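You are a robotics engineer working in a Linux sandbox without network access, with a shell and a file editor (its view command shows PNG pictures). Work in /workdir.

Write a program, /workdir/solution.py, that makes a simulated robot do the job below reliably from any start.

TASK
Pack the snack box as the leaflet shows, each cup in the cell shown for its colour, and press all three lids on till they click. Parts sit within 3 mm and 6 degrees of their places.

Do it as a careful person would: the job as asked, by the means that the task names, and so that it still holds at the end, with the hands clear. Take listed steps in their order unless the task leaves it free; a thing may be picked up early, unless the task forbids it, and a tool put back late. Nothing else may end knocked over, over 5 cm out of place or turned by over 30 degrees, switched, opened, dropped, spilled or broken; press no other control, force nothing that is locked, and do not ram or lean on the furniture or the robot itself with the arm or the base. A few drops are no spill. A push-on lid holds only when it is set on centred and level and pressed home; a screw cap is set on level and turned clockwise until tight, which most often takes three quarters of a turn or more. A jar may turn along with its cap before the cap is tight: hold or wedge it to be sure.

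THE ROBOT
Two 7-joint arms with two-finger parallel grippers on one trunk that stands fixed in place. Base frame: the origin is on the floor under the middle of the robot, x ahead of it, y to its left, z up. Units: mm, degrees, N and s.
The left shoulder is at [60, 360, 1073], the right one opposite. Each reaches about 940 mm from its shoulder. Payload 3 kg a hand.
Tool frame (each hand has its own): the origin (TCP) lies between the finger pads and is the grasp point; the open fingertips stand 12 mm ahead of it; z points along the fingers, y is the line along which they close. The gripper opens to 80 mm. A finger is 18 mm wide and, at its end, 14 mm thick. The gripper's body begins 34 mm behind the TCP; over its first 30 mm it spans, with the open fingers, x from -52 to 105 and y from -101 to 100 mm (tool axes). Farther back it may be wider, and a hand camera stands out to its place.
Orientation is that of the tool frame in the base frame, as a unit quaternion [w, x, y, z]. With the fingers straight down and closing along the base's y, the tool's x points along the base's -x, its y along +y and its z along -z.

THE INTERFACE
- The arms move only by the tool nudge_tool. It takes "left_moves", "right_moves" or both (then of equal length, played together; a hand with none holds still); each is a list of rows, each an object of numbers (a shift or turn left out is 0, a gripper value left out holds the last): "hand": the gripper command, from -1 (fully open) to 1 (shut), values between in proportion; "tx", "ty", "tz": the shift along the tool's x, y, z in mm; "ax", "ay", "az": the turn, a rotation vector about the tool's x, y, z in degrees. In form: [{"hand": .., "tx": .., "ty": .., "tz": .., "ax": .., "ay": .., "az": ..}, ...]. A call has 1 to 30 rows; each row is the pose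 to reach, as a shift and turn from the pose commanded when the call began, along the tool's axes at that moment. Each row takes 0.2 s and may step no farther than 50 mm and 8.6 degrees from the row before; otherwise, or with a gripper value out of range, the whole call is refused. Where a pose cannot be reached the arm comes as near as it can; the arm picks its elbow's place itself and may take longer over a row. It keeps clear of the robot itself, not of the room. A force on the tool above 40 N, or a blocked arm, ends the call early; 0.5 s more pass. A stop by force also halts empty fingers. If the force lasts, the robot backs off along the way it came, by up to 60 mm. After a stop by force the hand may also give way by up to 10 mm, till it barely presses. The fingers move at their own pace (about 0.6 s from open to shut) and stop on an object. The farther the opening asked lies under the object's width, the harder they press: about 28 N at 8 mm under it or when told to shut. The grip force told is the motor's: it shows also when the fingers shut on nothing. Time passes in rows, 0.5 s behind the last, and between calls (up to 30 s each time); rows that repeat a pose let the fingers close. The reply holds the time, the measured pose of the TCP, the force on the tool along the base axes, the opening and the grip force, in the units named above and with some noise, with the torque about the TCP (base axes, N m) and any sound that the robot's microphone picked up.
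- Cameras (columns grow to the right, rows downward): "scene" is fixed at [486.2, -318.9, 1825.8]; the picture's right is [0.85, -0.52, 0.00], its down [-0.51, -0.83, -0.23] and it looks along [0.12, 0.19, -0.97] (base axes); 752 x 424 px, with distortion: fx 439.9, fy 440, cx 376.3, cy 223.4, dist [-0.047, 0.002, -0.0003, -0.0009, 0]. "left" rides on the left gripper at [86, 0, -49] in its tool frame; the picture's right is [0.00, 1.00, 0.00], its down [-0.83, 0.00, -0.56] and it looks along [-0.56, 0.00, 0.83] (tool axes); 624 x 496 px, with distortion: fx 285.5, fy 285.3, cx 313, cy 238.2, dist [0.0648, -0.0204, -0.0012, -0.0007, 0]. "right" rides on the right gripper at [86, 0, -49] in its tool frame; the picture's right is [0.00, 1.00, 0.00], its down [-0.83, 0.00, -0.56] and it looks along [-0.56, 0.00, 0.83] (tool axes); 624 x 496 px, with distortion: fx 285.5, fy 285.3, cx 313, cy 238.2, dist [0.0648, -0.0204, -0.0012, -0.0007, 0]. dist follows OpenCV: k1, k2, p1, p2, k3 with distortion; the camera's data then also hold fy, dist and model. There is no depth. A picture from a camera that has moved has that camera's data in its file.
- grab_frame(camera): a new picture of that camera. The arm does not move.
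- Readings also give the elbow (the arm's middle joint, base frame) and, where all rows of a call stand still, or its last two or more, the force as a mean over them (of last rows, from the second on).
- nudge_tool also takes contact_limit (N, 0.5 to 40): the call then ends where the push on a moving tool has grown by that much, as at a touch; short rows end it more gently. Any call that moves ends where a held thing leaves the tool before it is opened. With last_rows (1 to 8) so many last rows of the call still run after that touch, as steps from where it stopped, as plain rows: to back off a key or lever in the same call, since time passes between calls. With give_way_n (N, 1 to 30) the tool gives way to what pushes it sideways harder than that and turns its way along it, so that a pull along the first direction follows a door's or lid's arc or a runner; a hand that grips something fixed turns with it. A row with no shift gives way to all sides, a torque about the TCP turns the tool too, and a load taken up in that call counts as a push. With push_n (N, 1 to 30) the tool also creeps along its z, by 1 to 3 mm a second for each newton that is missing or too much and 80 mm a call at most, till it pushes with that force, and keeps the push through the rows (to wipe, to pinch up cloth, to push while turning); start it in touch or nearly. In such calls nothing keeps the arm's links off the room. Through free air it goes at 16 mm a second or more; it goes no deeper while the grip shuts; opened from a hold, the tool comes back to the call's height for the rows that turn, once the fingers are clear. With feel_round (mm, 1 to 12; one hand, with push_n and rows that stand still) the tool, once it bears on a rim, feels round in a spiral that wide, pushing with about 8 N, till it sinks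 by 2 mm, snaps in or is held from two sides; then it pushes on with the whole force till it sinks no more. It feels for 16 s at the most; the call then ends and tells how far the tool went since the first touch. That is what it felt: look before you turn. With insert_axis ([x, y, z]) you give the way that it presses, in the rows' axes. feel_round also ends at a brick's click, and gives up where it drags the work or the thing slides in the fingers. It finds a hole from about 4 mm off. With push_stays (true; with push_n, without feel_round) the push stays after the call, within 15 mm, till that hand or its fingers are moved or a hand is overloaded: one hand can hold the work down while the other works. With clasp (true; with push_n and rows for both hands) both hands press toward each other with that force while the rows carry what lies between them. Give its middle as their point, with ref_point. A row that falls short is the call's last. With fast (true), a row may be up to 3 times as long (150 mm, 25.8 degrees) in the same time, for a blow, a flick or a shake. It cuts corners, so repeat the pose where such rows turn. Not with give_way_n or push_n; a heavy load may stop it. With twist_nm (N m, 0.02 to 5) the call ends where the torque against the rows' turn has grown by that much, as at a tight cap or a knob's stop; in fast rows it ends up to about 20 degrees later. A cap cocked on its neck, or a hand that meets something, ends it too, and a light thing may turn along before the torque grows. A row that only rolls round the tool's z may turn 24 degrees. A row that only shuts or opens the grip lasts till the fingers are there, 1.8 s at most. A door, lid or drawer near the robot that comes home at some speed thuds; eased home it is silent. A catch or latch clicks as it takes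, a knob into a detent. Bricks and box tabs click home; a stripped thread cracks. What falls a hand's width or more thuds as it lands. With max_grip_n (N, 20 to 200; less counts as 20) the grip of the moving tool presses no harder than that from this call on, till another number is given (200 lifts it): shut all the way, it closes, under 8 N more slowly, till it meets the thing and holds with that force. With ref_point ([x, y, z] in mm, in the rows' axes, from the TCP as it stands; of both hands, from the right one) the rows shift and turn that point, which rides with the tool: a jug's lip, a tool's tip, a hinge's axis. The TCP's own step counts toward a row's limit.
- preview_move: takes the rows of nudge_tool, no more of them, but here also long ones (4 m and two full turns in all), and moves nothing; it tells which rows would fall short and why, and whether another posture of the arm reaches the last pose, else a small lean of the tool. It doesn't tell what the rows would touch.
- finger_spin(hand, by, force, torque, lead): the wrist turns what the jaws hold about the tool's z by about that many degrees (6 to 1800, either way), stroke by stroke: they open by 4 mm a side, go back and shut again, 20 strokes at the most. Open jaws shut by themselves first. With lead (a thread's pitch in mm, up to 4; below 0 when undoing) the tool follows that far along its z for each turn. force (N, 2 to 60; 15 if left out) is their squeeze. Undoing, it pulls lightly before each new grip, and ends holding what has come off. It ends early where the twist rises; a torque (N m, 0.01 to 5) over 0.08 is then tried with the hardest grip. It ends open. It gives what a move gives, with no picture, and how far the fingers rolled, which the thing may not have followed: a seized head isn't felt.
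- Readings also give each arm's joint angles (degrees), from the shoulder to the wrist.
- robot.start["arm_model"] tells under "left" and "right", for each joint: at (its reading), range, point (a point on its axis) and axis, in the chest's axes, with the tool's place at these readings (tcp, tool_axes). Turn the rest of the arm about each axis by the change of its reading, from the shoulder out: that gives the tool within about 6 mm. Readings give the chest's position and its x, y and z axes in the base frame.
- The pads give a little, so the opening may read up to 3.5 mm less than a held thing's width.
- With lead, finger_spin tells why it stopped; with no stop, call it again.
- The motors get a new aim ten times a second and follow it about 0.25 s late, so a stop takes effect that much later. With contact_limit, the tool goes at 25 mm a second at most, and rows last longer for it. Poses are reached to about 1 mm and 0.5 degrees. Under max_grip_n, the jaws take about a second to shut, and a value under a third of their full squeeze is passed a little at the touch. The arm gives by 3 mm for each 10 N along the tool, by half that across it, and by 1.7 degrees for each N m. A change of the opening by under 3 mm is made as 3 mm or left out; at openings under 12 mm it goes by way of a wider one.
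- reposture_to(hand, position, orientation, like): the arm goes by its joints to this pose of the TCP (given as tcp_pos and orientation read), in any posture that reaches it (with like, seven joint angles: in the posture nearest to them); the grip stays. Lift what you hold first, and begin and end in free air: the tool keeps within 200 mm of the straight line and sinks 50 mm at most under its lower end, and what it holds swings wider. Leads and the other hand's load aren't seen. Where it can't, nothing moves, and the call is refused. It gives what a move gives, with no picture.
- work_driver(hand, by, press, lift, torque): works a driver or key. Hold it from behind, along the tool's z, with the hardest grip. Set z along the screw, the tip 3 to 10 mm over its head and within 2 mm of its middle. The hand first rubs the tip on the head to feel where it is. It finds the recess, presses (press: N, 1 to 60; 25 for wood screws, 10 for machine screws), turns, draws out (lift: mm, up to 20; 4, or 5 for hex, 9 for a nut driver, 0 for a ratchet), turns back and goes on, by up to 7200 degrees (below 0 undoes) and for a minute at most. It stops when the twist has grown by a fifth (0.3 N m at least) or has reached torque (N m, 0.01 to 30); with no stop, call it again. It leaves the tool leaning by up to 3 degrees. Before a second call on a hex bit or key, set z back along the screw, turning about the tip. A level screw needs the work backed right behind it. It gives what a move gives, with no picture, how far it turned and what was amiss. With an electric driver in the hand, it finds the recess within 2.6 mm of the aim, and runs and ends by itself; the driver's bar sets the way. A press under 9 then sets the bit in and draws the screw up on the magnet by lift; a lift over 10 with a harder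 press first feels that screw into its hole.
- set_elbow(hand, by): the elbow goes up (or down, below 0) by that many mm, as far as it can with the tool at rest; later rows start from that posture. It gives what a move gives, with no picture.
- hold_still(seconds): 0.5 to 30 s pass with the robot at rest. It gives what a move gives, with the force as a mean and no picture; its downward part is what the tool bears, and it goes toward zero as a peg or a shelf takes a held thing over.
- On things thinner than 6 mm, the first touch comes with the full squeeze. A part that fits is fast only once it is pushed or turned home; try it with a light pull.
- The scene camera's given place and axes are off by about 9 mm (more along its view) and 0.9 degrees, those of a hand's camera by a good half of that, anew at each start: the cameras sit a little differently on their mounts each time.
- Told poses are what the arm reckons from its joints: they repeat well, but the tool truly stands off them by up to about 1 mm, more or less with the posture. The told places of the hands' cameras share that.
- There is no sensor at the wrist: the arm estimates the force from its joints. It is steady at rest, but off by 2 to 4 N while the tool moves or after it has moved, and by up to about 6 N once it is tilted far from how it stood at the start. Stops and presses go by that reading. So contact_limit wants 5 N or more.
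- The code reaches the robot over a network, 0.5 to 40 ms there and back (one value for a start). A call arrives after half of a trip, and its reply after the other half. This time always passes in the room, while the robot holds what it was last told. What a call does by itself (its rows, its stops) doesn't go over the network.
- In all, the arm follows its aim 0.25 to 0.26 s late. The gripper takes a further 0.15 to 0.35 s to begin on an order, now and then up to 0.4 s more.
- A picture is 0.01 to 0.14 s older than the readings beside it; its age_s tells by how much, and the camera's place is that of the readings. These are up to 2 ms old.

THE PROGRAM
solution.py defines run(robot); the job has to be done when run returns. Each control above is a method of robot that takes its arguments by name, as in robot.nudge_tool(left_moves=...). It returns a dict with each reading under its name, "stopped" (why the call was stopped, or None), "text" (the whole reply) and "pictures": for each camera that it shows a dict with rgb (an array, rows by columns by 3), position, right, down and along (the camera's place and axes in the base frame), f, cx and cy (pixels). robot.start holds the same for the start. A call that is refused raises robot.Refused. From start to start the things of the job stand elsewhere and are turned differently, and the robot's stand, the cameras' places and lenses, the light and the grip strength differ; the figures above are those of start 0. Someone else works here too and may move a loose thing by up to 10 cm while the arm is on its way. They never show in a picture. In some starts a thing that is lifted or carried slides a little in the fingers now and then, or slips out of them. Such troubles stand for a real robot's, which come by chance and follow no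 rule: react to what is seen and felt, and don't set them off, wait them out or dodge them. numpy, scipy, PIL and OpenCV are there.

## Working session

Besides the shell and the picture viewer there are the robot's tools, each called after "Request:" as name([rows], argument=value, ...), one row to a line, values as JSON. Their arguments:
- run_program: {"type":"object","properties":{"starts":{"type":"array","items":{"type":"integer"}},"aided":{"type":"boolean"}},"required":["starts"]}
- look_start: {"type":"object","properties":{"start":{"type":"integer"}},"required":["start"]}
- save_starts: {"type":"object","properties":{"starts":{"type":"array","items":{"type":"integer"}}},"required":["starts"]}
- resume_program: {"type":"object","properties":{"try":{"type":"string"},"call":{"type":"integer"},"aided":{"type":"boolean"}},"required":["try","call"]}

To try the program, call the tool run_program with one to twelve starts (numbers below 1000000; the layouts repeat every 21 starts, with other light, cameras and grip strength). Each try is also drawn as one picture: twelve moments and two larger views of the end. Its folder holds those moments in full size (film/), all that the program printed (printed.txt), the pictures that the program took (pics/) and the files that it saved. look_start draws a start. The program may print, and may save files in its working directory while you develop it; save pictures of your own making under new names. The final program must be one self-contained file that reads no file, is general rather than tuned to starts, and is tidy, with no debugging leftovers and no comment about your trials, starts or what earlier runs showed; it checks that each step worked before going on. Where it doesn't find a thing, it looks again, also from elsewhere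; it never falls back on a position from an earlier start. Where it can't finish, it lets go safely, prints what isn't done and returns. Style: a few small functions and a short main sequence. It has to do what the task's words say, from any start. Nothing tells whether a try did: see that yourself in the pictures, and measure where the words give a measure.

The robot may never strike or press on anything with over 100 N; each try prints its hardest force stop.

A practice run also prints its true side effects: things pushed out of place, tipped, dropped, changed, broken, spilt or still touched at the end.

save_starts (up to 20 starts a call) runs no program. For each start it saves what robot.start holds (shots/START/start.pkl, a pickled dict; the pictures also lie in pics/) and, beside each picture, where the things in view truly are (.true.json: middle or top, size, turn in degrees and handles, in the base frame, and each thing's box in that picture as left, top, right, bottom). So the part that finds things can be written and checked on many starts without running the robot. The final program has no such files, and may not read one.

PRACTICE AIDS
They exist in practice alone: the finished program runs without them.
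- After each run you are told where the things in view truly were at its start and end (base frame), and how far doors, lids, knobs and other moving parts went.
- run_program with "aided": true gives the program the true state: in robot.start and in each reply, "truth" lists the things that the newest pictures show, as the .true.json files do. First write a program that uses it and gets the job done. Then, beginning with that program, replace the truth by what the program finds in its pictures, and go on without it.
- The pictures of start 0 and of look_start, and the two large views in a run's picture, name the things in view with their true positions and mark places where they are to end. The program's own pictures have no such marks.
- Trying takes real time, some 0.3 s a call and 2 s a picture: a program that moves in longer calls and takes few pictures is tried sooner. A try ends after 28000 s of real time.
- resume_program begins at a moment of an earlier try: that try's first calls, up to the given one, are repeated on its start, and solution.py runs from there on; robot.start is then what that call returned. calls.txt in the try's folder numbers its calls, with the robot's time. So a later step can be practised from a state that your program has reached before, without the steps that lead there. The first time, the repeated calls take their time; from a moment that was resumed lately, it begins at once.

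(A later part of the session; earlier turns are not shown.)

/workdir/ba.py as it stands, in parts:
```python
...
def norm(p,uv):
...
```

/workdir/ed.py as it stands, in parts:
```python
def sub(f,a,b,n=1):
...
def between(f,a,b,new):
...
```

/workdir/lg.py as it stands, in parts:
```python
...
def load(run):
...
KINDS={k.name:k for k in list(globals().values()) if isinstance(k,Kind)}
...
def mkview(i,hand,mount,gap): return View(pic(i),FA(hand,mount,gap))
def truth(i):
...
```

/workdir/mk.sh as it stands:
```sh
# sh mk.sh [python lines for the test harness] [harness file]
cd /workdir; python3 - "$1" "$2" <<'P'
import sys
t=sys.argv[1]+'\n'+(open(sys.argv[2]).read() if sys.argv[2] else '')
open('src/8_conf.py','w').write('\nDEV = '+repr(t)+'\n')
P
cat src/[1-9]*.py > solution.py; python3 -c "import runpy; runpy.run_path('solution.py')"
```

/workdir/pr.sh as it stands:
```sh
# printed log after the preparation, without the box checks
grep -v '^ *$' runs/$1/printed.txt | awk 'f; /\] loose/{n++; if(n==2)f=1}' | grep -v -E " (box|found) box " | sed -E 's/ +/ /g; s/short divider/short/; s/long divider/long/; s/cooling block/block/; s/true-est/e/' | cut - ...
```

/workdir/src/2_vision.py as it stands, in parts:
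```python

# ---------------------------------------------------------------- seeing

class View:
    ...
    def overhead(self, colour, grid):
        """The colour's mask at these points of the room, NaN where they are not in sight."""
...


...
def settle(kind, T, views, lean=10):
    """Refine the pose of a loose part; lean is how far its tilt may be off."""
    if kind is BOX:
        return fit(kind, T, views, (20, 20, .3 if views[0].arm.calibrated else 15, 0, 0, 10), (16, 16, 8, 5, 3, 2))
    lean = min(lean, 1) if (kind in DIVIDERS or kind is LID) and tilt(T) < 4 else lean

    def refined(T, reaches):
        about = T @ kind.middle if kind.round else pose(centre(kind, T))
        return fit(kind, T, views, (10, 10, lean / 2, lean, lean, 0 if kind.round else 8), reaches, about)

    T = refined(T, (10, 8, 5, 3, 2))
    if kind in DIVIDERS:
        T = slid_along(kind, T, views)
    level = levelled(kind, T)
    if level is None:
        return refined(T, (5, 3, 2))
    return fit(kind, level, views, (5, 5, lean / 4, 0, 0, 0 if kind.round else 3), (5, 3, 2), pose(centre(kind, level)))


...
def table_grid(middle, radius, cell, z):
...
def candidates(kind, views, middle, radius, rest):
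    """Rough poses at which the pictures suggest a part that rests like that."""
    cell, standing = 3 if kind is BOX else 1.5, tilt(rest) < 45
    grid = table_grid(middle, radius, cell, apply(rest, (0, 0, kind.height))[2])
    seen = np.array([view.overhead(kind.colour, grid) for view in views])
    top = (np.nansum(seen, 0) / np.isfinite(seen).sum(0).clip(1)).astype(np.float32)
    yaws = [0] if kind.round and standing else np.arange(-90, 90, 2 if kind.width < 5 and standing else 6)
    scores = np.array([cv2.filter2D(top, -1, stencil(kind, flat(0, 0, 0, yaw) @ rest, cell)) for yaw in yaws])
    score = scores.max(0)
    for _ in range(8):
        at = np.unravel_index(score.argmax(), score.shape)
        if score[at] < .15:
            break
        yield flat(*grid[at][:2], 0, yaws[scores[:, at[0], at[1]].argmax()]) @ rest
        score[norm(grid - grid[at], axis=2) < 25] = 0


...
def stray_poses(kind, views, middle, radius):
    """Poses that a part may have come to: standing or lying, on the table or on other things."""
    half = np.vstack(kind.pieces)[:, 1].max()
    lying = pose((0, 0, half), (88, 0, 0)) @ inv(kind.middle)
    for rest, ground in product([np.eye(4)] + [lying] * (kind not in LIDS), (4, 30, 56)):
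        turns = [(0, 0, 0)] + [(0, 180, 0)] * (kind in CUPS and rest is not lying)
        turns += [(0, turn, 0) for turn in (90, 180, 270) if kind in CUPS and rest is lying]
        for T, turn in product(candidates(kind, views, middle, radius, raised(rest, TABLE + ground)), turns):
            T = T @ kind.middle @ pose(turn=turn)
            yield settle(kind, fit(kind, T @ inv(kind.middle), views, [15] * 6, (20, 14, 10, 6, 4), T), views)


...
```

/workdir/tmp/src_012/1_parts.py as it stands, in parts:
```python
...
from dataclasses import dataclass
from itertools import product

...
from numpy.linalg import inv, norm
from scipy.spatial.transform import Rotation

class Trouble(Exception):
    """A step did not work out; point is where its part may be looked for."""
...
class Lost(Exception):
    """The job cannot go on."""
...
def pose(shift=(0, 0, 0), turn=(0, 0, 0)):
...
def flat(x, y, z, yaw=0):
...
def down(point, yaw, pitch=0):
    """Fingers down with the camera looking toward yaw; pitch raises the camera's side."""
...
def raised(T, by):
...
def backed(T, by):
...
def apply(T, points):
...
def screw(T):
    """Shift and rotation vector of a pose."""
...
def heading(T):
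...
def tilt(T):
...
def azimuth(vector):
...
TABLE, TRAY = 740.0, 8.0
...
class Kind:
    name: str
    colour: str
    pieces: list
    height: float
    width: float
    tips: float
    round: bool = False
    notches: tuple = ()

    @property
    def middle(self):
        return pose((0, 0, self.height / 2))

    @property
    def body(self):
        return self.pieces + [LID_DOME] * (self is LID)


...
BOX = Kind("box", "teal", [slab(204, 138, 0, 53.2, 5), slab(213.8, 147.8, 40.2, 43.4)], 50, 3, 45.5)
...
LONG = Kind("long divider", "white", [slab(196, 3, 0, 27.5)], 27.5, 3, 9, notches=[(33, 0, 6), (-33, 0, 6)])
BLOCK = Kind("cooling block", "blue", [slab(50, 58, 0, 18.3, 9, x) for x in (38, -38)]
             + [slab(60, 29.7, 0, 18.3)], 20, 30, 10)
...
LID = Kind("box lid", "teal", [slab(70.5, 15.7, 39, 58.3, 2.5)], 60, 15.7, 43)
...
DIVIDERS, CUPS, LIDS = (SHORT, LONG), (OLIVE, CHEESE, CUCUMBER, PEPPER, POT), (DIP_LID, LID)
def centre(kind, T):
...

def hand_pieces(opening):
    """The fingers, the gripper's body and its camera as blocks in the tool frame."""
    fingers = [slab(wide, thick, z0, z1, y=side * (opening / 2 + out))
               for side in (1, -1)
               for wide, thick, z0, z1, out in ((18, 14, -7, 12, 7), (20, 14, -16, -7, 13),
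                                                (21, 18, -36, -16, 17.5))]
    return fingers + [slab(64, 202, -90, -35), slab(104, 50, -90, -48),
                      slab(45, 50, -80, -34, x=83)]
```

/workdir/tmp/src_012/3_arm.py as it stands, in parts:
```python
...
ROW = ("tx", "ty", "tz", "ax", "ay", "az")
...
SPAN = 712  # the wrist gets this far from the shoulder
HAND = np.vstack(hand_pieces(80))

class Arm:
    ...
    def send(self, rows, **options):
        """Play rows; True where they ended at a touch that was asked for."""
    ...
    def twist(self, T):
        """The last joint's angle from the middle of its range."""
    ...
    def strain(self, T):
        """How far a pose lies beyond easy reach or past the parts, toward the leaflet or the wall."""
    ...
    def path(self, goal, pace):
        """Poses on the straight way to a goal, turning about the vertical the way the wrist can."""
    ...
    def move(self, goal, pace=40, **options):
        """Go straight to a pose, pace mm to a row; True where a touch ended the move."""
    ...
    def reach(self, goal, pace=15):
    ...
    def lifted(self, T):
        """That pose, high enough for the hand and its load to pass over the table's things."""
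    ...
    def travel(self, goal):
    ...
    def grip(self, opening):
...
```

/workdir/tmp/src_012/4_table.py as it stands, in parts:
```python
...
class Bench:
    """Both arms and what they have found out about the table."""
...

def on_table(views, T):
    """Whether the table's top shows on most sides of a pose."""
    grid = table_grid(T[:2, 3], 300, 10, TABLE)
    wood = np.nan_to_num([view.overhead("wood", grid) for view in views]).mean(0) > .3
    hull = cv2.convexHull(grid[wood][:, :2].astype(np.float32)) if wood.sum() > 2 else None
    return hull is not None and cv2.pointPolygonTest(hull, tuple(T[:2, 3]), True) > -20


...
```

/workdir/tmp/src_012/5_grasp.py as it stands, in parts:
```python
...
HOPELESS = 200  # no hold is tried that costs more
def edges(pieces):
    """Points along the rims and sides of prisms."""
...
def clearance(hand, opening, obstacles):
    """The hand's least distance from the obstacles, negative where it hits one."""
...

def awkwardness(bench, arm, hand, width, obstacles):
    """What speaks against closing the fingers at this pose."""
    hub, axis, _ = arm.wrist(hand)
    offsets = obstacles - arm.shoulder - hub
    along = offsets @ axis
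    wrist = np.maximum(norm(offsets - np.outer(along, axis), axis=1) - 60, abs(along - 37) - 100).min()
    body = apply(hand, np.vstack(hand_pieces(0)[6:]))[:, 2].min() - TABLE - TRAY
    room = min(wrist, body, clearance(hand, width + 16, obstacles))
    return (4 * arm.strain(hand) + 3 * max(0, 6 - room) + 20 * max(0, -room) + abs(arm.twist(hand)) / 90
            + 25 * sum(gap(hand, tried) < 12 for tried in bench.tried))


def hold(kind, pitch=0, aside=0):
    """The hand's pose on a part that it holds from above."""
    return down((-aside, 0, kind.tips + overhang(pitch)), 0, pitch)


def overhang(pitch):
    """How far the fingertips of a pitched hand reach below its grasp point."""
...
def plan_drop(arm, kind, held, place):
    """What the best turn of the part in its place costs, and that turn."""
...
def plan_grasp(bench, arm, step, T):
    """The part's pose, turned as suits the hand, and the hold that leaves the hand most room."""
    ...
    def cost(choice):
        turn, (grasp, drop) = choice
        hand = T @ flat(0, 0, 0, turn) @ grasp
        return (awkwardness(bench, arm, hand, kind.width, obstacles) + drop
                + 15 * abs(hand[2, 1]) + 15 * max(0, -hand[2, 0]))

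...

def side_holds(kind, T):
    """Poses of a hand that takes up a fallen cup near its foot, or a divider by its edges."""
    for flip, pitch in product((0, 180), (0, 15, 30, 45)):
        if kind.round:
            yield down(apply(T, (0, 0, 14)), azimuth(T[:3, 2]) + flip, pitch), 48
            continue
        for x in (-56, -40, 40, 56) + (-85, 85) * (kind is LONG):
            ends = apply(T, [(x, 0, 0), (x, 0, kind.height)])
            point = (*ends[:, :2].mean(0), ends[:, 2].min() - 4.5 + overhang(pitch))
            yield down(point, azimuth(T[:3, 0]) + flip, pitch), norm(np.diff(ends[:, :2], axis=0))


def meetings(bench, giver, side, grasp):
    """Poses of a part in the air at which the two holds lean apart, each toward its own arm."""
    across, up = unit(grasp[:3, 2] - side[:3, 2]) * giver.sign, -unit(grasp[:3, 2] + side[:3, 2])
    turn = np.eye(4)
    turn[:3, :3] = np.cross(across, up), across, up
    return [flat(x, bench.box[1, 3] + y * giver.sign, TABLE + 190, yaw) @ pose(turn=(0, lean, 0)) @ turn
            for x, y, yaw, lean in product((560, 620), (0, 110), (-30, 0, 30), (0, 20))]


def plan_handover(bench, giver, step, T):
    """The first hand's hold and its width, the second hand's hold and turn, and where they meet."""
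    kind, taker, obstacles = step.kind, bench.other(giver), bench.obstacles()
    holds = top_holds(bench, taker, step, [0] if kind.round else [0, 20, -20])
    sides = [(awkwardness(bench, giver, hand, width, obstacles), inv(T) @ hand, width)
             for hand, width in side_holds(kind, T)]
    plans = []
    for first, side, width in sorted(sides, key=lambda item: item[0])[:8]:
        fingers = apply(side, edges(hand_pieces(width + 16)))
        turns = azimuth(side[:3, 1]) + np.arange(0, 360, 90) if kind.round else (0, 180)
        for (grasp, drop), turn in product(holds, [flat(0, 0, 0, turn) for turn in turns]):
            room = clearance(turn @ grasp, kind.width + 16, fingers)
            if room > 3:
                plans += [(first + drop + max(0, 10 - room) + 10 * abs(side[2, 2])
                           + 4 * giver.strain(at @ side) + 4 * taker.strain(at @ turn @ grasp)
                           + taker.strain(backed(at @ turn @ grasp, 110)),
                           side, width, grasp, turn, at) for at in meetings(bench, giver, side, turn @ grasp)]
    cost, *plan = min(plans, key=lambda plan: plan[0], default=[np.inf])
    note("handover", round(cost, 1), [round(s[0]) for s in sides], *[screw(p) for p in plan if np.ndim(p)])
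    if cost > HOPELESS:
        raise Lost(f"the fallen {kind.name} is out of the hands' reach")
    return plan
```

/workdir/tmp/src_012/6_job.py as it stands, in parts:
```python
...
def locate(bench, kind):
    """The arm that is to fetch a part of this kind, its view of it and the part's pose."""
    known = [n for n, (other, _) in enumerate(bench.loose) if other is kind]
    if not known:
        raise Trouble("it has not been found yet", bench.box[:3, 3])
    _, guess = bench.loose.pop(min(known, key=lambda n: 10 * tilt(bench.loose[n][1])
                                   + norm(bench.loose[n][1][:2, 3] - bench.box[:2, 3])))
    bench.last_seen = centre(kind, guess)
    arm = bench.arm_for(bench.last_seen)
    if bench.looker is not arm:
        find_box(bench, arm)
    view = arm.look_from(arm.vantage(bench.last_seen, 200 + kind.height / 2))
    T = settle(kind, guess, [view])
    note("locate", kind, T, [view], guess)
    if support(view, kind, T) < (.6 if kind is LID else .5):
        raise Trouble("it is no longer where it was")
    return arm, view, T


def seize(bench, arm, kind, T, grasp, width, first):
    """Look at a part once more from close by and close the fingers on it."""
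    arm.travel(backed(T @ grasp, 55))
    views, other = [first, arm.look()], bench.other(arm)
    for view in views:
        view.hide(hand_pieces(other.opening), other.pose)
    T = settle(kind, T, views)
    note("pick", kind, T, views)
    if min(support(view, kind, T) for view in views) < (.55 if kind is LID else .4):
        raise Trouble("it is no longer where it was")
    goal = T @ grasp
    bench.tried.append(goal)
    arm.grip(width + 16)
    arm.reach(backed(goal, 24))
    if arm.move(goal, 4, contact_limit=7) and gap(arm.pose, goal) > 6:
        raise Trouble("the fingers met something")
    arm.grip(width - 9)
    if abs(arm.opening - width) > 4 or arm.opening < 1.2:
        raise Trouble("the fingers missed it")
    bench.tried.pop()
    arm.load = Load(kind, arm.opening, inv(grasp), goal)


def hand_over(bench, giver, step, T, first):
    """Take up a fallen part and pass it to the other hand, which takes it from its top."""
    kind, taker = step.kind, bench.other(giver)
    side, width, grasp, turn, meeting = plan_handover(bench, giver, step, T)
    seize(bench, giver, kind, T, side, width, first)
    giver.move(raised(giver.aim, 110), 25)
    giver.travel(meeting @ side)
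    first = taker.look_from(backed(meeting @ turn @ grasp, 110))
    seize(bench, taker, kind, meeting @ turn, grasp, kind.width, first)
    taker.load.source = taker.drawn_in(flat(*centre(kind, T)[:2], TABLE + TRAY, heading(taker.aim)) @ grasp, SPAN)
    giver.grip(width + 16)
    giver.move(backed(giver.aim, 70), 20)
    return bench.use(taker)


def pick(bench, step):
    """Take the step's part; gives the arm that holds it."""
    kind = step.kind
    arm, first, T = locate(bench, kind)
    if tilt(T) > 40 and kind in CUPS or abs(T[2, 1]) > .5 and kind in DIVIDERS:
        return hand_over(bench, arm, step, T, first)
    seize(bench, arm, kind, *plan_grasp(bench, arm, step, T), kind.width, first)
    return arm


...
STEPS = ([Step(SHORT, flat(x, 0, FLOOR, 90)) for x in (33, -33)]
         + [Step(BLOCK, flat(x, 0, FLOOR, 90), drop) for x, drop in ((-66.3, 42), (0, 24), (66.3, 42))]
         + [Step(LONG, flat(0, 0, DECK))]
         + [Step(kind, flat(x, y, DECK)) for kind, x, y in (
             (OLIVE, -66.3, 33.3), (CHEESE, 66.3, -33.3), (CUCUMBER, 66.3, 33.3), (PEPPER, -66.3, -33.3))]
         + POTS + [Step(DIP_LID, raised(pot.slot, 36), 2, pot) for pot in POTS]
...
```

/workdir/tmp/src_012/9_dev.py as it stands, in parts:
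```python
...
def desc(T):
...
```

```bash
cd /workdir; python3 - <<'P'
from ed import *
sub('2_vision.py','''    """Refine the pose of a loose part; lean is how far its tilt may be off."""''','''    """Refine the pose of a loose part; lean is how far the tilt of a tilted one may be off."""''')
sub('2_vision.py','''    lean = min(lean, 1) if (kind in DIVIDERS or kind is LID) and tilt(T) < 4 else lean
''','''    if tilt(T) < 4:
        lean = 1 if kind in DIVIDERS or kind is LID else 10
''')
between('2_vision.py','''    half = np.vstack(kind.pieces)[:, 1].max()
    lying''','''        for T, turn in product(candidates''','''    for rest, ground in product([np.eye(4)] + [kind.lying] * (kind not in LIDS), (4, 30, 56)):
        turns = [0] if kind not in CUPS else [0, 180] if tilt(rest) < 45 else [0, 90, 180, 270]
''')
sub('2_vision.py','T = T @ kind.middle @ pose(turn=turn)\n','T = T @ kind.middle @ pose(turn=(0, turn, 0))\n')
sub('1_parts.py','''    @property
    def body(self):''','''    @property
    def lying(self):
        return pose((0, 0, np.vstack(self.pieces)[:, 1].max()), (88, 0, 0)) @ inv(self.middle)

    @property
    def body(self):''')
sub('1_parts.py','''def hand_pieces''','''def fallen(kind, T):
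    return tilt(T) > 40 if kind in CUPS else kind in DIVIDERS and abs(T[2, 1]) > .5


def hand_pieces''')
sub('1_parts.py','from scipy.spatial.transform','from scipy.spatial import KDTree\nfrom scipy.spatial.transform')
between('4_table.py','def on_table','# ------','''def table_top(views, middle):
    """The outline of the table's top as far as the pictures show it."""
    grid = table_grid(middle, 400, 10, TABLE)
    wood = np.nan_to_num([view.overhead("wood", grid) for view in views]).mean(0) > .3
    return cv2.convexHull(np.vstack([grid[wood][:, :2], [(0, 0)] * (not wood.any())][:1 + (not wood.any())]).astype(np.float32))


''')
between('4_table.py','def table_top','# ------','''def on_table(views, T, margin=-20):
    """Whether a pose lies that far within the table's top as the pictures show it."""
    grid = table_grid(T[:2, 3], 300, 10, TABLE)
    wood = np.nan_to_num([view.overhead("wood", grid) for view in views]).mean(0) > .3
    hull = cv2.convexHull(grid[wood][:, :2].astype(np.float32)) if wood.sum() > 2 else None
    return hull is not None and cv2.pointPolygonTest(hull, tuple(T[:2, 3]), True) > margin


''')
between('5_grasp.py','def awkwardness','def hold(','''def awkwardness(bench, arm, hand, opening, obstacles):
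    """What speaks against bringing the fingers to this pose, an earlier failure there included."""
    hub, axis, _ = arm.wrist(hand)
    offsets = obstacles - arm.shoulder - hub
    along = offsets @ axis
    wrist = np.maximum(norm(offsets - np.outer(along, axis), axis=1) - 60, abs(along - 37) - 100).min()
    body = apply(hand, HAND[48:])[:, 2].min() - TABLE - TRAY
    room = min(wrist, body, clearance(hand, opening, obstacles))
    unlike = [norm(hand[:3, 3] - T[:3, 3]) + 40 * norm(np.cross(hand[:3, 1], T[:3, 1])) for T in bench.tried]
    return (4 * arm.strain(hand) + 3 * max(0, 6 - room) + 20 * max(0, -room) + abs(arm.twist(hand)) / 90
            + sum(max(0, 50 - 2 * distance) for distance in unlike))


''')
sub('5_grasp.py','awkwardness(bench, arm, hand, kind.width, obstacles)','awkwardness(bench, arm, hand, kind.width + 16, obstacles)')
sub('5_grasp.py','awkwardness(bench, giver, hand, width, obstacles)','awkwardness(bench, giver, hand, width + 14, obstacles)')
between('5_grasp.py','def side_holds','def meetings','''def holds_on(kind, T):
    """Poses and widths at which a hand can close on a part: a fallen cup is taken near its foot,
    a fallen divider by its long edges."""
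    if not fallen(kind, T):
        return [(T @ flat(0, 0, 0, turn) @ hold(kind, pitch), kind.width)
                for turn in range(0, 360, 20 if kind.round else 180) for pitch in (0, 20)]
    ways = list(product((0, 180), (0, 15, 30)))
    if kind.round:
        return [(down(apply(T, (0, 0, 14)), azimuth(T[:3, 2]) + flip, pitch), 48) for flip, pitch in ways]
    face = T @ kind.middle @ pose(turn=(-90 * np.sign(T[2, 1]), 0, 0))
    return [(face @ down((x, 0, overhang(pitch) - 4.5), flip, pitch), kind.height)
            for flip, pitch in ways for x in (-56, -40, 40, 56) + (-85, 85) * (kind is LONG)]


def difficulty(bench, arm, kind, T, obstacles):
    return min(awkwardness(bench, arm, hand, width + 14, obstacles) for hand, width in holds_on(kind, T))


def plan_drag(bench, arm, kind, T, view):
    """Where the shut fingers are set on a part, and the shift that takes it where it can be held."""
    obstacles, middle, points = bench.obstacles(), centre(kind, T), apply(T, edges(kind.body))
    tree, low = KDTree(obstacles), points[:, 2].min() < TABLE + TRAY / 2
    rest = (flat(*middle[:2], TABLE + 4, azimuth(T[:3, 2]) + 90) @ kind.lying if fallen(kind, T)
            else flat(*middle[:2], TABLE + 4, heading(T)))
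    hands = [down(middle, yaw, pitch) @ pose((0, 0, -12)) for yaw in range(0, 360, 30) for pitch in (0, 20)]
    hands = sorted(hands, key=lambda hand: awkwardness(bench, arm, hand, 0, obstacles))[:8]

    def cost(shift):
        rubbed = sum(np.clip(6 - tree.query(points + shift * part)[0], 0, None).sum() for part in (.1, .4, .7, 1))
        ground = apply(pose(shift) @ rest, edges(kind.body))[None]
        bare = np.nanmean(np.fmax(view.overhead("wood", ground), view.overhead(kind.colour, ground)))
        pushing, hand = min((sum(awkwardness(bench, arm, pose(shift * part) @ hand, 0, obstacles)
                                 for part in (0, 1)), n) for n, hand in enumerate(hands))
        return (difficulty(bench, arm, kind, pose(shift) @ rest, obstacles) + pushing + rubbed + norm(shift) / 5
                + 100 * low * (1 - np.nan_to_num(bare)), hands[hand], shift)

    shifts = [apply(flat(0, 0, 0, yaw), (length, 0, 0)) for yaw in range(0, 360, 24) for length in (30, 55, 85)]
    plans = [cost(shift) for shift in shifts if on_table([view], pose(middle + shift), 25)]
    total, *plan = min(plans, key=lambda plan: plan[0], default=[np.inf])
    note("drag", round(total), *plan[1:])
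    if total > 3 * HOPELESS:
        raise Lost(f"the {kind.name} is out of the hands' reach")
    return plan


''')
sub('5_grasp.py','side_holds(kind, T)]','holds_on(kind, T)]')
sub('5_grasp.py','''[round(s[0]) for s in sides], *[screw(p) for p in plan if np.ndim(p)])''','''sorted(round(s[0]) for s in sides)[:8], *[screw(p).round() for p in plan if np.ndim(p)])''')
sub('6_job.py','T = settle(kind, guess, [view])','T = settle(kind, guess, [view], .5)')
sub('6_job.py','def seize(bench, arm, kind, T, grasp, width, first):','def seize(bench, arm, kind, T, grasp, width, first, lean=1):')
sub('6_job.py','T = settle(kind, T, views)\n','T = settle(kind, T, views, lean)\n')
sub('6_job.py','''    arm.grip(width + 16)
    arm.reach(backed(goal, 24))
''','''    arm.grip(width + (14 if fallen(kind, T) else 16))
    arm.reach(backed(goal, 50))
''')
sub('6_job.py','grasp, kind.width, first)\n    taker.load','grasp, kind.width, first, 8)\n    taker.load')
between('6_job.py','def pick(','# ------','''def drag_clear(bench, arm, kind, T, view):
    """Set the shut fingers on a part that cannot be held where it is, and draw it aside."""
    hand, shift = plan_drag(bench, arm, kind, T, view)
    bench.tried.append(pose(shift) @ hand)
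    arm.travel(raised(hand, 55))
    arm.grip(0)
    arm.move(raised(hand, -10), 3, contact_limit=6)
    arm.move(pose(shift) @ arm.aim, 6, push_n=4)
    arm.move(raised(arm.aim, 50), 15)


def pick(bench, step):
    """Take the step's part; gives the arm that holds it."""
    kind = step.kind
    arm, view, T = locate(bench, kind)
    if difficulty(bench, arm, kind, T, bench.obstacles()) > (45 if tilt(T) > 20 else 120):
        drag_clear(bench, arm, kind, T, view)
        raise Trouble("it had to be drawn clear first", arm.pose[:3, 3])
    if fallen(kind, T):
        return hand_over(bench, arm, step, T, view)
    seize(bench, arm, kind, *plan_grasp(bench, arm, step, T), kind.width, view)
    return arm


''')
sub('6_job.py','range(8):','range(12):')
P
cat > t16.py <<'P'
# offline: plan handover and drag for logged stray poses
from fk import *
np.set_printoptions(precision=1)
def note(*a): print('  ',*a)
def state(run,n):
    global start,LOG,NOTES
    start,LOG,NOTES=load(run); what,name,T,vs=NOTES[n]; kind=KINDS[name]; views=[mkview(*v) for v in vs]
    class R: pass
    R.start=start; b=Bench(R); b.box=[x[2] for x in NOTES[:n] if x[1]=='box'][-1]
    seen={}
    for i in range(vs[0][0]+1):
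        for t in truth(i) if 'truth' in LOG[i][2] else []: pass
    th=[t for i in range(max(0,vs[0][0]-6),vs[0][0]+1) for t in truth(i)]
    for t in th:
        k=[k for k in KINDS.values() if t['name'].endswith(k.name) and k is not BOX]
        if not k or t['tilt']>20: continue
        P=flat(*t['centre'][:2],t['foot_top_z'][0],t['yaw']+90*(k[0] is BLOCK))
        if not any(norm(P[:2,3]-Q[:2,3])<8 and kk is k[0] for kk,Q in b.loose) and norm(centre(k[0],P)-centre(kind,T))>8: b.loose.append((k[0],P))
    return b,kind,T,views
if __name__=='__main__':
  for a in sys.argv[1:]:
    run,n=a.split(':'); b,kind,T,views=state(run,int(n)); arm=b.left if T[1,3]>b.box[1,3] else b.right
    step=[s for s in STEPS if s.kind is kind][-1]; t=time.time()
    print(a,kind.name,desc(T),'difficulty',round(difficulty(b,arm,kind,T,b.obstacles())))
    try: plan_handover(b,arm,step,T)
    except Lost as e: print(e)
    print('  ',round(time.time()-t,1),'s'); t=time.time()
    hand,shift=plan_drag(b,arm,kind,T,views[0]); print('  ',desc(hand),round(time.time()-t,1),'s')
P
python3 t16.py 012_start9:20 012_start17:78 012_start17:82
```

```text
012_start9:20 short divider (539.5,-184.5,749.3) y179.7 t99.1 difficulty 45Traceback (most recent call last):
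  File "/workdir/t16.py", line 25, in <module>
    try: plan_handover(b,arm,step,T)
         ~~~~~~~~~~~~~^^^^^^^^^^^^^^
  File "<string>", line 954, in plan_handover
NameError: name 'note' is not defined. Did you mean: 'None'?
```

```bash
cd /workdir; python3 - <<'P'
from ed import *
sub('5_grasp.py','HAND[48:]','PALM')
sub('3_arm.py','HAND = np.vstack(hand_pieces(80))','HAND, PALM = np.vstack(hand_pieces(80)), np.vstack(hand_pieces(80)[6:])')
sub('1_parts.py','def hand_pieces','@cache\ndef hand_pieces')
sub('1_parts.py','from itertools','from functools import cache\nfrom itertools')
P
sed -i 's/^def state/import offl; offl.note=note\ndef state/' t16.py; python3 t16.py 012_start9:20 012_start17:78 012_start17:82
```

```text
012_start9:20 short divider (539.5,-184.5,749.3) y179.7 t99.1 difficulty 1
   handover 10.8 [1, 6, 15, 15, 16, 22, 36, 42] [-56. -10.  24. -88.  24. -24.] [  0.   0.  42.   0. 180.   0.] [  0.   0.   0.   0.   0. 180.] [560. -23. 930. -29.  39.   8.]
   1.0 s
   drag 8 [-24.3  17.6   0. ]
   (543.9,-157.4,756.8) y60.0 t160.0 2.5 s
012_start17:78 olive cup (659.9,-191.8,766.4) y99.5 t70.9 difficulty 141
   handover 154.0 [141, 141, 142, 150, 255, 431] [  0.   0.  14.  78.  86. -56.] [   0.    0.   47.   -0. -160.   -0.] [  0.   0.   0.   0.   0. -84.] [560.  -5. 930.  33.  27. 144.]
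   0.5 s
   drag 6 [-29.3   6.2   0. ]
   (678.5,-182.4,785.6) y60.0 t180.0 1.7 s
012_start17:82 olive cup (660.1,-192.2,764.0) y129.3 t70.1 difficulty 136
   handover 160.7 [136, 174, 175, 176, 287, 433] [  0.   0.  14.  98.  91. -51.] [   0.    0.   48.   -0. -145.   -0.] [  0.   0.   0.  -0.  -0. -94.] [560.  -5. 930.  30.   5. 153.]
   0.5 s
   drag 28 [-15.  26.   0.]
   (678.6,-182.8,783.5) y60.0 t180.0 1.7 s
```

```bash
cd /workdir; cat > drop.txt <<'P'
# test harness: lets go of chosen parts during the carry, once each
_place, _dropped, ALL = place, set(), list(STEPS)
STEPS[:] = [ALL[n] for n in globals().get('KEEP', range(15))]
_rng = np.random.default_rng(int(time.time()))
def place(bench, arm, step):
    if ALL.index(step) in DROPS and step not in _dropped:
        _dropped.add(step)
        start = arm.aim
        way = list(arm.path(arm.lifted(start), 25))
        arm.aim = way[-1]
        slot = step.slot @ plan_drop(arm, step.kind, arm.load.held, bench.box @ step.slot)[1]
        rest = list(arm.path(arm.lifted(bench.box @ slot @ inv(arm.load.held)), 25))
        arm.aim = start
        k = len(way) - 2 + int(_rng.random() ** 1.3 * len(rest) * .7)
        poses = (way + rest)[:k + 4]
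        if step.kind in CUPS and globals().get('TIP'):
            k = max(k, len(way)); poses = (way + rest)[:k]
            arm.move(poses[-1], 25); start = arm.aim
            poses, k = [raised(start, 4 * n) @ pose(turn=(0, 8 * n, 0)) for n in (1, 2, 3, 4, 5, 5, 5, 5)], 5
        rows = [dict(zip(ROW, screw(inv(start) @ T).tolist())) for T in poses]
        for row in rows[k:]:
            row['hand'] = float(np.clip(1 - (arm.opening + 14) / 40, -1, 1))
        arm.load = None
        arm.send(rows[:30])
        raise Trouble(f"TEST drop at row {k}/{len(way)}+{len(rest)}", arm.pose[:3, 3])
    return _place(bench, arm, step)
P
sh mk.sh "DROPS=(0,1,5); KEEP=(0,1,5)" drop.txt
```

```text
(no output)
```

Request:
run_program(starts=[9,3], aided=true)

```text
start 9: the program ran to its end; ended at 545 s after 335 calls; force stops 0; side effects: none; picture: runs/013_start9/film.png
truly, at the start (base frame, mm): snack box middle [677.0, -29.0, 767.0], turned -56.0 degrees; cooling block middle [508.0, 372.0, 758.0], turned -23.0 degrees; cooling block middle [553.0, 255.0, 758.0], turned -90.0 degrees; cooling block middle [496.0, 137.0, 758.0], turned -11.0 degrees; short divider middle [560.0, -245.0, 772.0], turned 0.0 degrees; short divider middle [560.0, -285.0, 772.0], turned 0.0 degrees; long divider middle [600.0, -205.0, 762.0], turned 0.0 degrees; pepper cup middle [643.0, -444.0, 770.0], turned 138.0 degrees; cucumber cup middle [522.0, -347.0, 770.0], turned -90.0 degrees; cheese cup middle [666.0, -362.0, 770.0], turned -179.0 degrees; olive cup middle [501.0, -450.0, 770.0], turned -47.0 degrees; hummus pot middle [702.0, -260.0, 770.0], turned -19.0 degrees; hummus pot middle [746.0, -426.0, 770.0], turned 90.0 degrees; dip lid middle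 [814.0, -344.0, 754.0], turned -98.0 degrees; dip lid middle [824.0, -453.0, 751.0], turned -30.0 degrees; snack box lid middle [725.0, 255.0, 778.0], turned -90.0 degrees
truly, at the end (base frame, mm): snack box middle [641.0, -25.0, 767.0], turned -54.0 degrees; cooling block middle [508.0, 372.0, 758.0], turned -23.0 degrees; cooling block middle [553.0, 255.0, 758.0], turned -90.0 degrees; cooling block middle [496.0, 137.0, 758.0], turned -11.0 degrees; short divider middle [622.0, 2.0, 768.0], turned 37.0 degrees; short divider middle [660.0, -52.0, 768.0], turned 36.0 degrees; long divider middle [601.0, -223.0, 755.0], turned 0.0 degrees; pepper cup middle [643.0, -444.0, 770.0], turned 138.0 degrees; cucumber cup middle [522.0, -347.0, 770.0], turned -90.0 degrees; cheese cup middle [666.0, -362.0, 770.0], turned -179.0 degrees; olive cup middle [501.0, -450.0, 770.0], turned -47.0 degrees; hummus pot middle [702.0, -260.0, 770.0], turned -19.0 degrees; hummus pot middle [746.0, -426.0, 770.0], turned 90.0 degrees; dip lid middle [814.0, -344.0, 754.0], turned -98.0 degrees; dip lid middle [824.0, -453.0, 751.0], turned -30.0 degrees; snack box lid middle [725.0, 255.0, 778.0], turned -90.0 degrees

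start 3: the program ran to its end; ended at 672 s after 345 calls; force stops 1, the hardest at 40 N; side effects: none; picture: runs/013_start3/film.png
truly, at the start (base frame, mm): snack box middle [604.0, 59.0, 767.0], turned -179.0 degrees; cooling block middle [453.0, 443.0, 758.0], turned -90.0 degrees; cooling block middle [453.0, 355.0, 758.0], turned -90.0 degrees; cooling block middle [391.0, 221.0, 757.0], turned -13.0 degrees; short divider middle [440.0, -168.0, 772.0], turned 4.0 degrees; short divider middle [443.0, -207.0, 772.0], turned 4.0 degrees; long divider middle [477.0, -125.0, 762.0], turned 4.0 degrees; pepper cup middle [498.0, -349.0, 770.0], turned -86.0 degrees; cucumber cup middle [409.0, -272.0, 770.0], turned -86.0 degrees; cheese cup middle [493.0, -266.0, 770.0], turned -86.0 degrees; olive cup middle [414.0, -355.0, 770.0], turned -86.0 degrees; hummus pot middle [564.0, -192.0, 770.0], turned -98.0 degrees; hummus pot middle [572.0, -294.0, 770.0], turned -130.0 degrees; dip lid middle [709.0, -256.0, 752.0], turned 169.0 degrees; dip lid middle [669.0, -338.0, 754.0], turned -86.0 degrees; snack box lid middle [625.0, 355.0, 778.0], turned -90.0 degrees
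truly, at the end (base frame, mm): snack box middle [624.0, 13.0, 767.0], turned 177.0 degrees; cooling block middle [453.0, 443.0, 758.0], turned -90.0 degrees; cooling block middle [453.0, 355.0, 758.0], turned -90.0 degrees; cooling block middle [391.0, 221.0, 757.0], turned -13.0 degrees; short divider middle [657.0, 25.0, 768.0], turned -36.0 degrees; short divider middle [590.0, 15.0, 768.0], turned 87.0 degrees; long divider middle [474.0, -118.0, 762.0], turned 4.0 degrees; pepper cup middle [496.0, -342.0, 770.0], turned -86.0 degrees; cucumber cup middle [407.0, -265.0, 770.0], turned -86.0 degrees; cheese cup middle [491.0, -260.0, 770.0], turned -86.0 degrees; olive cup middle [413.0, -347.0, 770.0], turned -86.0 degrees; hummus pot middle [561.0, -185.0, 770.0], turned -98.0 degrees; hummus pot middle [569.0, -288.0, 770.0], turned -130.0 degrees; dip lid middle [707.0, -251.0, 752.0], turned 167.0 degrees; dip lid middle [666.0, -331.0, 754.0], turned -86.0 degrees; snack box lid middle [625.0, 355.0, 778.0], turned -90.0 degrees
```

```bash
cd /workdir; sh pr.sh 013_start9 170 | grep -v "] n[0-9]* search" | head -70
```

```text
[79] n11 locate short (560.0,-244.8,748.0) y0.1 t0.0 sup [0.95] off [ 0.3 0.2 0. -0. -0. 0.1] | e [-0. -0.2 0. ] y0.0 t0
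[79] grasp 0 5 2
[82] n12 pick short (560.3,-245.0,748.6) y0.2 t0.0 sup [0.96, 0.95] | e [-0.3 0. -0.6] y0.0 t0
short: TEST drop at row 4/4+12
[97] n14 stray short (573.8,-233.0,748.9) y3.1 t9.4 sup [0.94, 0.89, 0.96] | e [-0.5 4.1 -0.6] y3.0 t0
[99] n15 locate short (560.0,-285.1,748.5) y0.2 t0.0 sup [0.95] off [ 0.3 0.2 -0. -0. -0. 0.2] | e [-0. 0.1 -0.5] y0.0 t0
[99] grasp 0 5 2
[102] n16 pick short (560.4,-285.0,748.0) y0.1 t0.0 sup [0.95, 0.97] | e [-0.4 -0. -0. ] y0.0 t0
[116] short by False [ 0.2 -0.3 0.5 0.1 0.2 0. ]
[123] n19 after short (666.3,-51.2,745.4) y33.5 t0.4 sup [0.88] off [-0.4 -0. 1.4 0.2 -0.3 0. ] | e [ 0.8 -0.6 -1.4] y33.0 t0
[125] n20 locate short (565.2,-228.9,748.9) y3.1 t9.4 sup [0.44] off [-8.3 4.5 0.7 -0. 0. 0. ] | e [ 8.1 0. -0.6] y3.0 t0
short: it is no longer where it was
[131] n22 stray short (573.1,-225.4,749.0) y3.1 t0.0 sup [1.0, 1.0, 0.94] | e [-0.1 0.4 -1. ] y3.0 t0
[133] n23 locate short (573.4,-225.5,748.9) y3.1 t0.0 sup [0.96] off [ 0.3 -0.1 -0. -0. -0. -0. ] | e [-0.4 0.5 -0.9] y3.0 t0
[133] grasp 0 5 8
[135] n24 pick short (573.5,-225.4,748.9) y3.1 t0.0 sup [0.96, 0.97] | e [-0.5 0.4 -0.9] y3.0 t0
short: TEST drop at row 7/4+13
[150] n26 stray short (551.6,-186.8,748.1) y-179.0 t96.9 sup [0.99, 1.0, 0.99] | e [0.1 0.3 0.8] y-10.0 t97
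[152] n27 locate short (552.3,-186.0,748.3) y179.7 t97.2 sup [0.96] off [ 0.5 -0.3 0.8 -0.3 -0. 0.1] | e [-0.5 -0.4 0.7] y-10.0 t97
[152] handover 11.1 [6, 22, 44, 45, 48, 51, 51, 54] [-56. -10. 24. -88. 24. -24.] [ 0. 0. 42. 0. 180. 0.] [ 0. 0. 0. 0. 0. 180.] [560. -23. 930. -29. 39. 8.]
[155] n28 pick short (551.8,-186.0,749.3) y179.2 t97.3 sup [0.96, 0.97] | e [-0.1 -0.4 -0.2] y-10.0 t97
 [157] right t244.2 {'contact_limit': 7} [498.1, -150.4, 761.0] F [-0.4, -1.8, 2.1] open 61.9 0.1 stopped in row 13 (right hand) TOUCH
short: the fingers met something
[169] n30 stray short (551.9,-185.9,749.7) y-179.5 t98.6 sup [1.0, 0.99, 0.99] | e [-0.2 -0.4 -0.1] y-10.0 t97
[171] n31 locate short (551.8,-186.0,749.7) y179.9 t98.6 sup [0.99] off [-0.1 -0. -0.1 0. 0. 0.1] | e [-0.1 -0.3 -0.1] y-10.0 t97
[171] handover 41.1 [31, 44, 45, 45, 51, 65, 66, 66] [-40. -10. 24. -88. 24. -24.] [-20. 0. 42. 0. 180. 0.] [ 0. 0. 0. 0. 0. 180.] [560. -23. 930. -29. 39. 8.]
[174] n32 pick short (551.9,-186.1,749.5) y178.5 t97.8 sup [0.99, 0.97] | e [-0.2 -0.3 -0.2] y-10.0 t97
 [176] right t276.3 {'contact_limit': 7} [513.0, -153.0, 761.2] F [0.3, -1.3, 1.6] open 61.8 0.1 stopped in row 13 (right hand) TOUCH
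short: the fingers met something
[188] n34 stray short (551.5,-186.4,748.6) y-176.0 t98.0 sup [1.0, 0.99, 0.99] | e [0.1 0. 0.7] y-10.0 t97
[190] n35 locate short (551.8,-186.0,748.8) y-177.9 t97.9 sup [0.99] off [ 0.2 -0.2 0.4 0.1 -0. 0.3] | e [-0.1 -0.4 0.5] y-10.0 t97
[190] drag 20 [-44.5 32.3 0. ]
 [193] right t308.6 {'contact_limit': 6} [558.7, -159.2, 761.2] F [0.7, -1.4, 3.5] open 0.0 23.1 stopped in row 19 (right hand) TOUCH
short: it had to be drawn clear first
[206] n37 stray short (528.1,-170.5,740.6) y-90.0 t90.0 sup [0.99, 1.0, 0.99] | e [ 0.4 -0.2 0.4] y-9.0 t90
[208] n38 locate short (528.0,-170.5,740.8) y-18.3 t90.0 sup [0.98] off [-0.1 -0.2 0. -0. 0.1 0. ] | e [ 0.4 -0.2 0.2] y-9.0 t90
[208] handover 34.6 [15, 25, 69, 71, 71, 71, 71, 83] [ -56. -9. 24. 16. -119. -119.] [ 20. 0. 44. -0. -160. -0.] [0. 0. 0. 0. 0. 0.] [560. -23. 930. -45. 6. -27.]
[211] n39 pick short (528.2,-170.5,741.5) y73.7 t90.0 sup [0.98, 0.71] | e [ 0.2 -0.2 -0.5] y-9.0 t90
 [213] right t341.5 {'contact_limit': 7} [477.7, -138.9, 754.0] F [0.7, -0.5, 0.9] open 61.8 0.0 stopped in row 14 (right hand) TOUCH
[221] n40 pick short (581.8,-29.7,938.1) y-30.2 t50.6 sup [0.77, 0.8] | e [-24.2 8.1 -9.3] y-26.0 t44
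 [236] left t382.6 {'contact_limit': 7} [649.9, 15.8, 795.7] F [-0.1, -0.7, -0.2] open 2.2 30.3 stopped in row 12 (left hand) TOUCH
[237] short by True [ 1.3 -0.6 -6.3 0. 0.4 -0.2]
[243] n43 after short (620.7,1.1,768.6) y37.0 t21.0 sup [0.61] off [ 0.3 -0.1 24.6 0.4 21. 0.1] | e [-20.6 -18.2 4. ] y34.0 t29
short: it does not sit in its place
[252] n45 stray short (597.7,-18.6,772.3) y33.8 t27.6 sup [1.0, 1.0, 0.99] | e [-0.1 0.7 1.5] y34.0 t29
[254] n46 locate short (597.3,-18.5,771.8) y33.8 t27.5 sup [0.99] off [-0.1 0.3 -0.5 -0.2 -0. -0.1] | e [0.4 0.5 1.9] y34.0 t29
[254] grasp 0 0 4
[256] n47 pick short (597.2,-18.5,771.9) y33.8 t27.4 sup [1.0, 1.0] | e [0.5 0.6 1.8] y34.0 t29
 [258] left t417.1 {'contact_limit': 7} [616.4, -6.2, 815.6] F [-0.9, -1.2, 0.3] open 18.9 0.0 stopped in row 13 (left hand) TOUCH
short: the fingers met something
[272] n49 stray short (597.8,-18.1,773.0) y33.8 t27.8 sup [1.0, 1.0, 0.99] | e [-0.3 0.2 0.7] y34.0 t29
[274] n50 locate short (597.4,-17.8,772.6) y33.8 t27.8 sup [0.99] off [ 0.1 0.5 -0.5 -0.2 0. -0. ] | e [ 0.1 -0.2 1.2] y34.0 t29
[274] grasp 0 0 51
[276] n51 pick short (596.7,-18.6,771.2) y33.7 t27.1 sup [0.96, 0.98] | e [0.9 0.9 2.4] y34.0 t29
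[290] short by False [-0.4 -0.2 0.3 -0. 0.1 0.2]
[296] n54 after short (621.1,1.7,745.3) y36.8 t0.2 sup [0.84] off [ 0.1 0. 1.3 0.2 0. -0. ] | e [ 0.8 0.3 -1.3] y37.0 t0
[301] n57 locate long (600.0,-204.5,747.5) y0.1 t0.0 sup [1.0] off [0.5 0.1 0.1 0. 0. 0.1] | e [-0. -0.5 0.8] y0.0 t0
[301] grasp 0 0 3
[305] n58 pick long (600.0,-204.9,748.7) y0.2 t0.0 sup [0.99, 1.0] | e [-0. -0.1 -0.4] y0.0 t0
long: TEST drop at row 3/4+12
[320] n60 stray long (599.9,-210.8,757.2) y-179.4 t111.0 sup [0.98, 0.91, 0.84] | e [0.9 0.6 2.7] y0.0 t113
[322] n61 locate long (998.9,-171.5,748.0) y7.8 t0.0 sup [0.09] off [32.3 -5.9 -0. 0. 0. -1.6] | e [-397.9 -51.5 -6.7] y0.0 t113
long: it is no longer where it was
[329] n63 stray long (898.7,-65.4,737.9) y87.8 t16.1 sup [0.74, 0.67, 0.7] | e [-293.9 -157.4 3.9] y0.0 t113
[332] n64 locate long (908.9,5.2,739.2) y87.3 t16.4 sup [0.7] off [71. -7.6 -2.3 -0.3 0.2 -0.5] | e [-304.1 -228.1 2.6] y0.0 t113
[332] drag 433 [-83.1 17.7 0. ]
Stopped, as row 4 steps farther than a row can; nothing moved. Not done: long
cpu 53.95658565 
```

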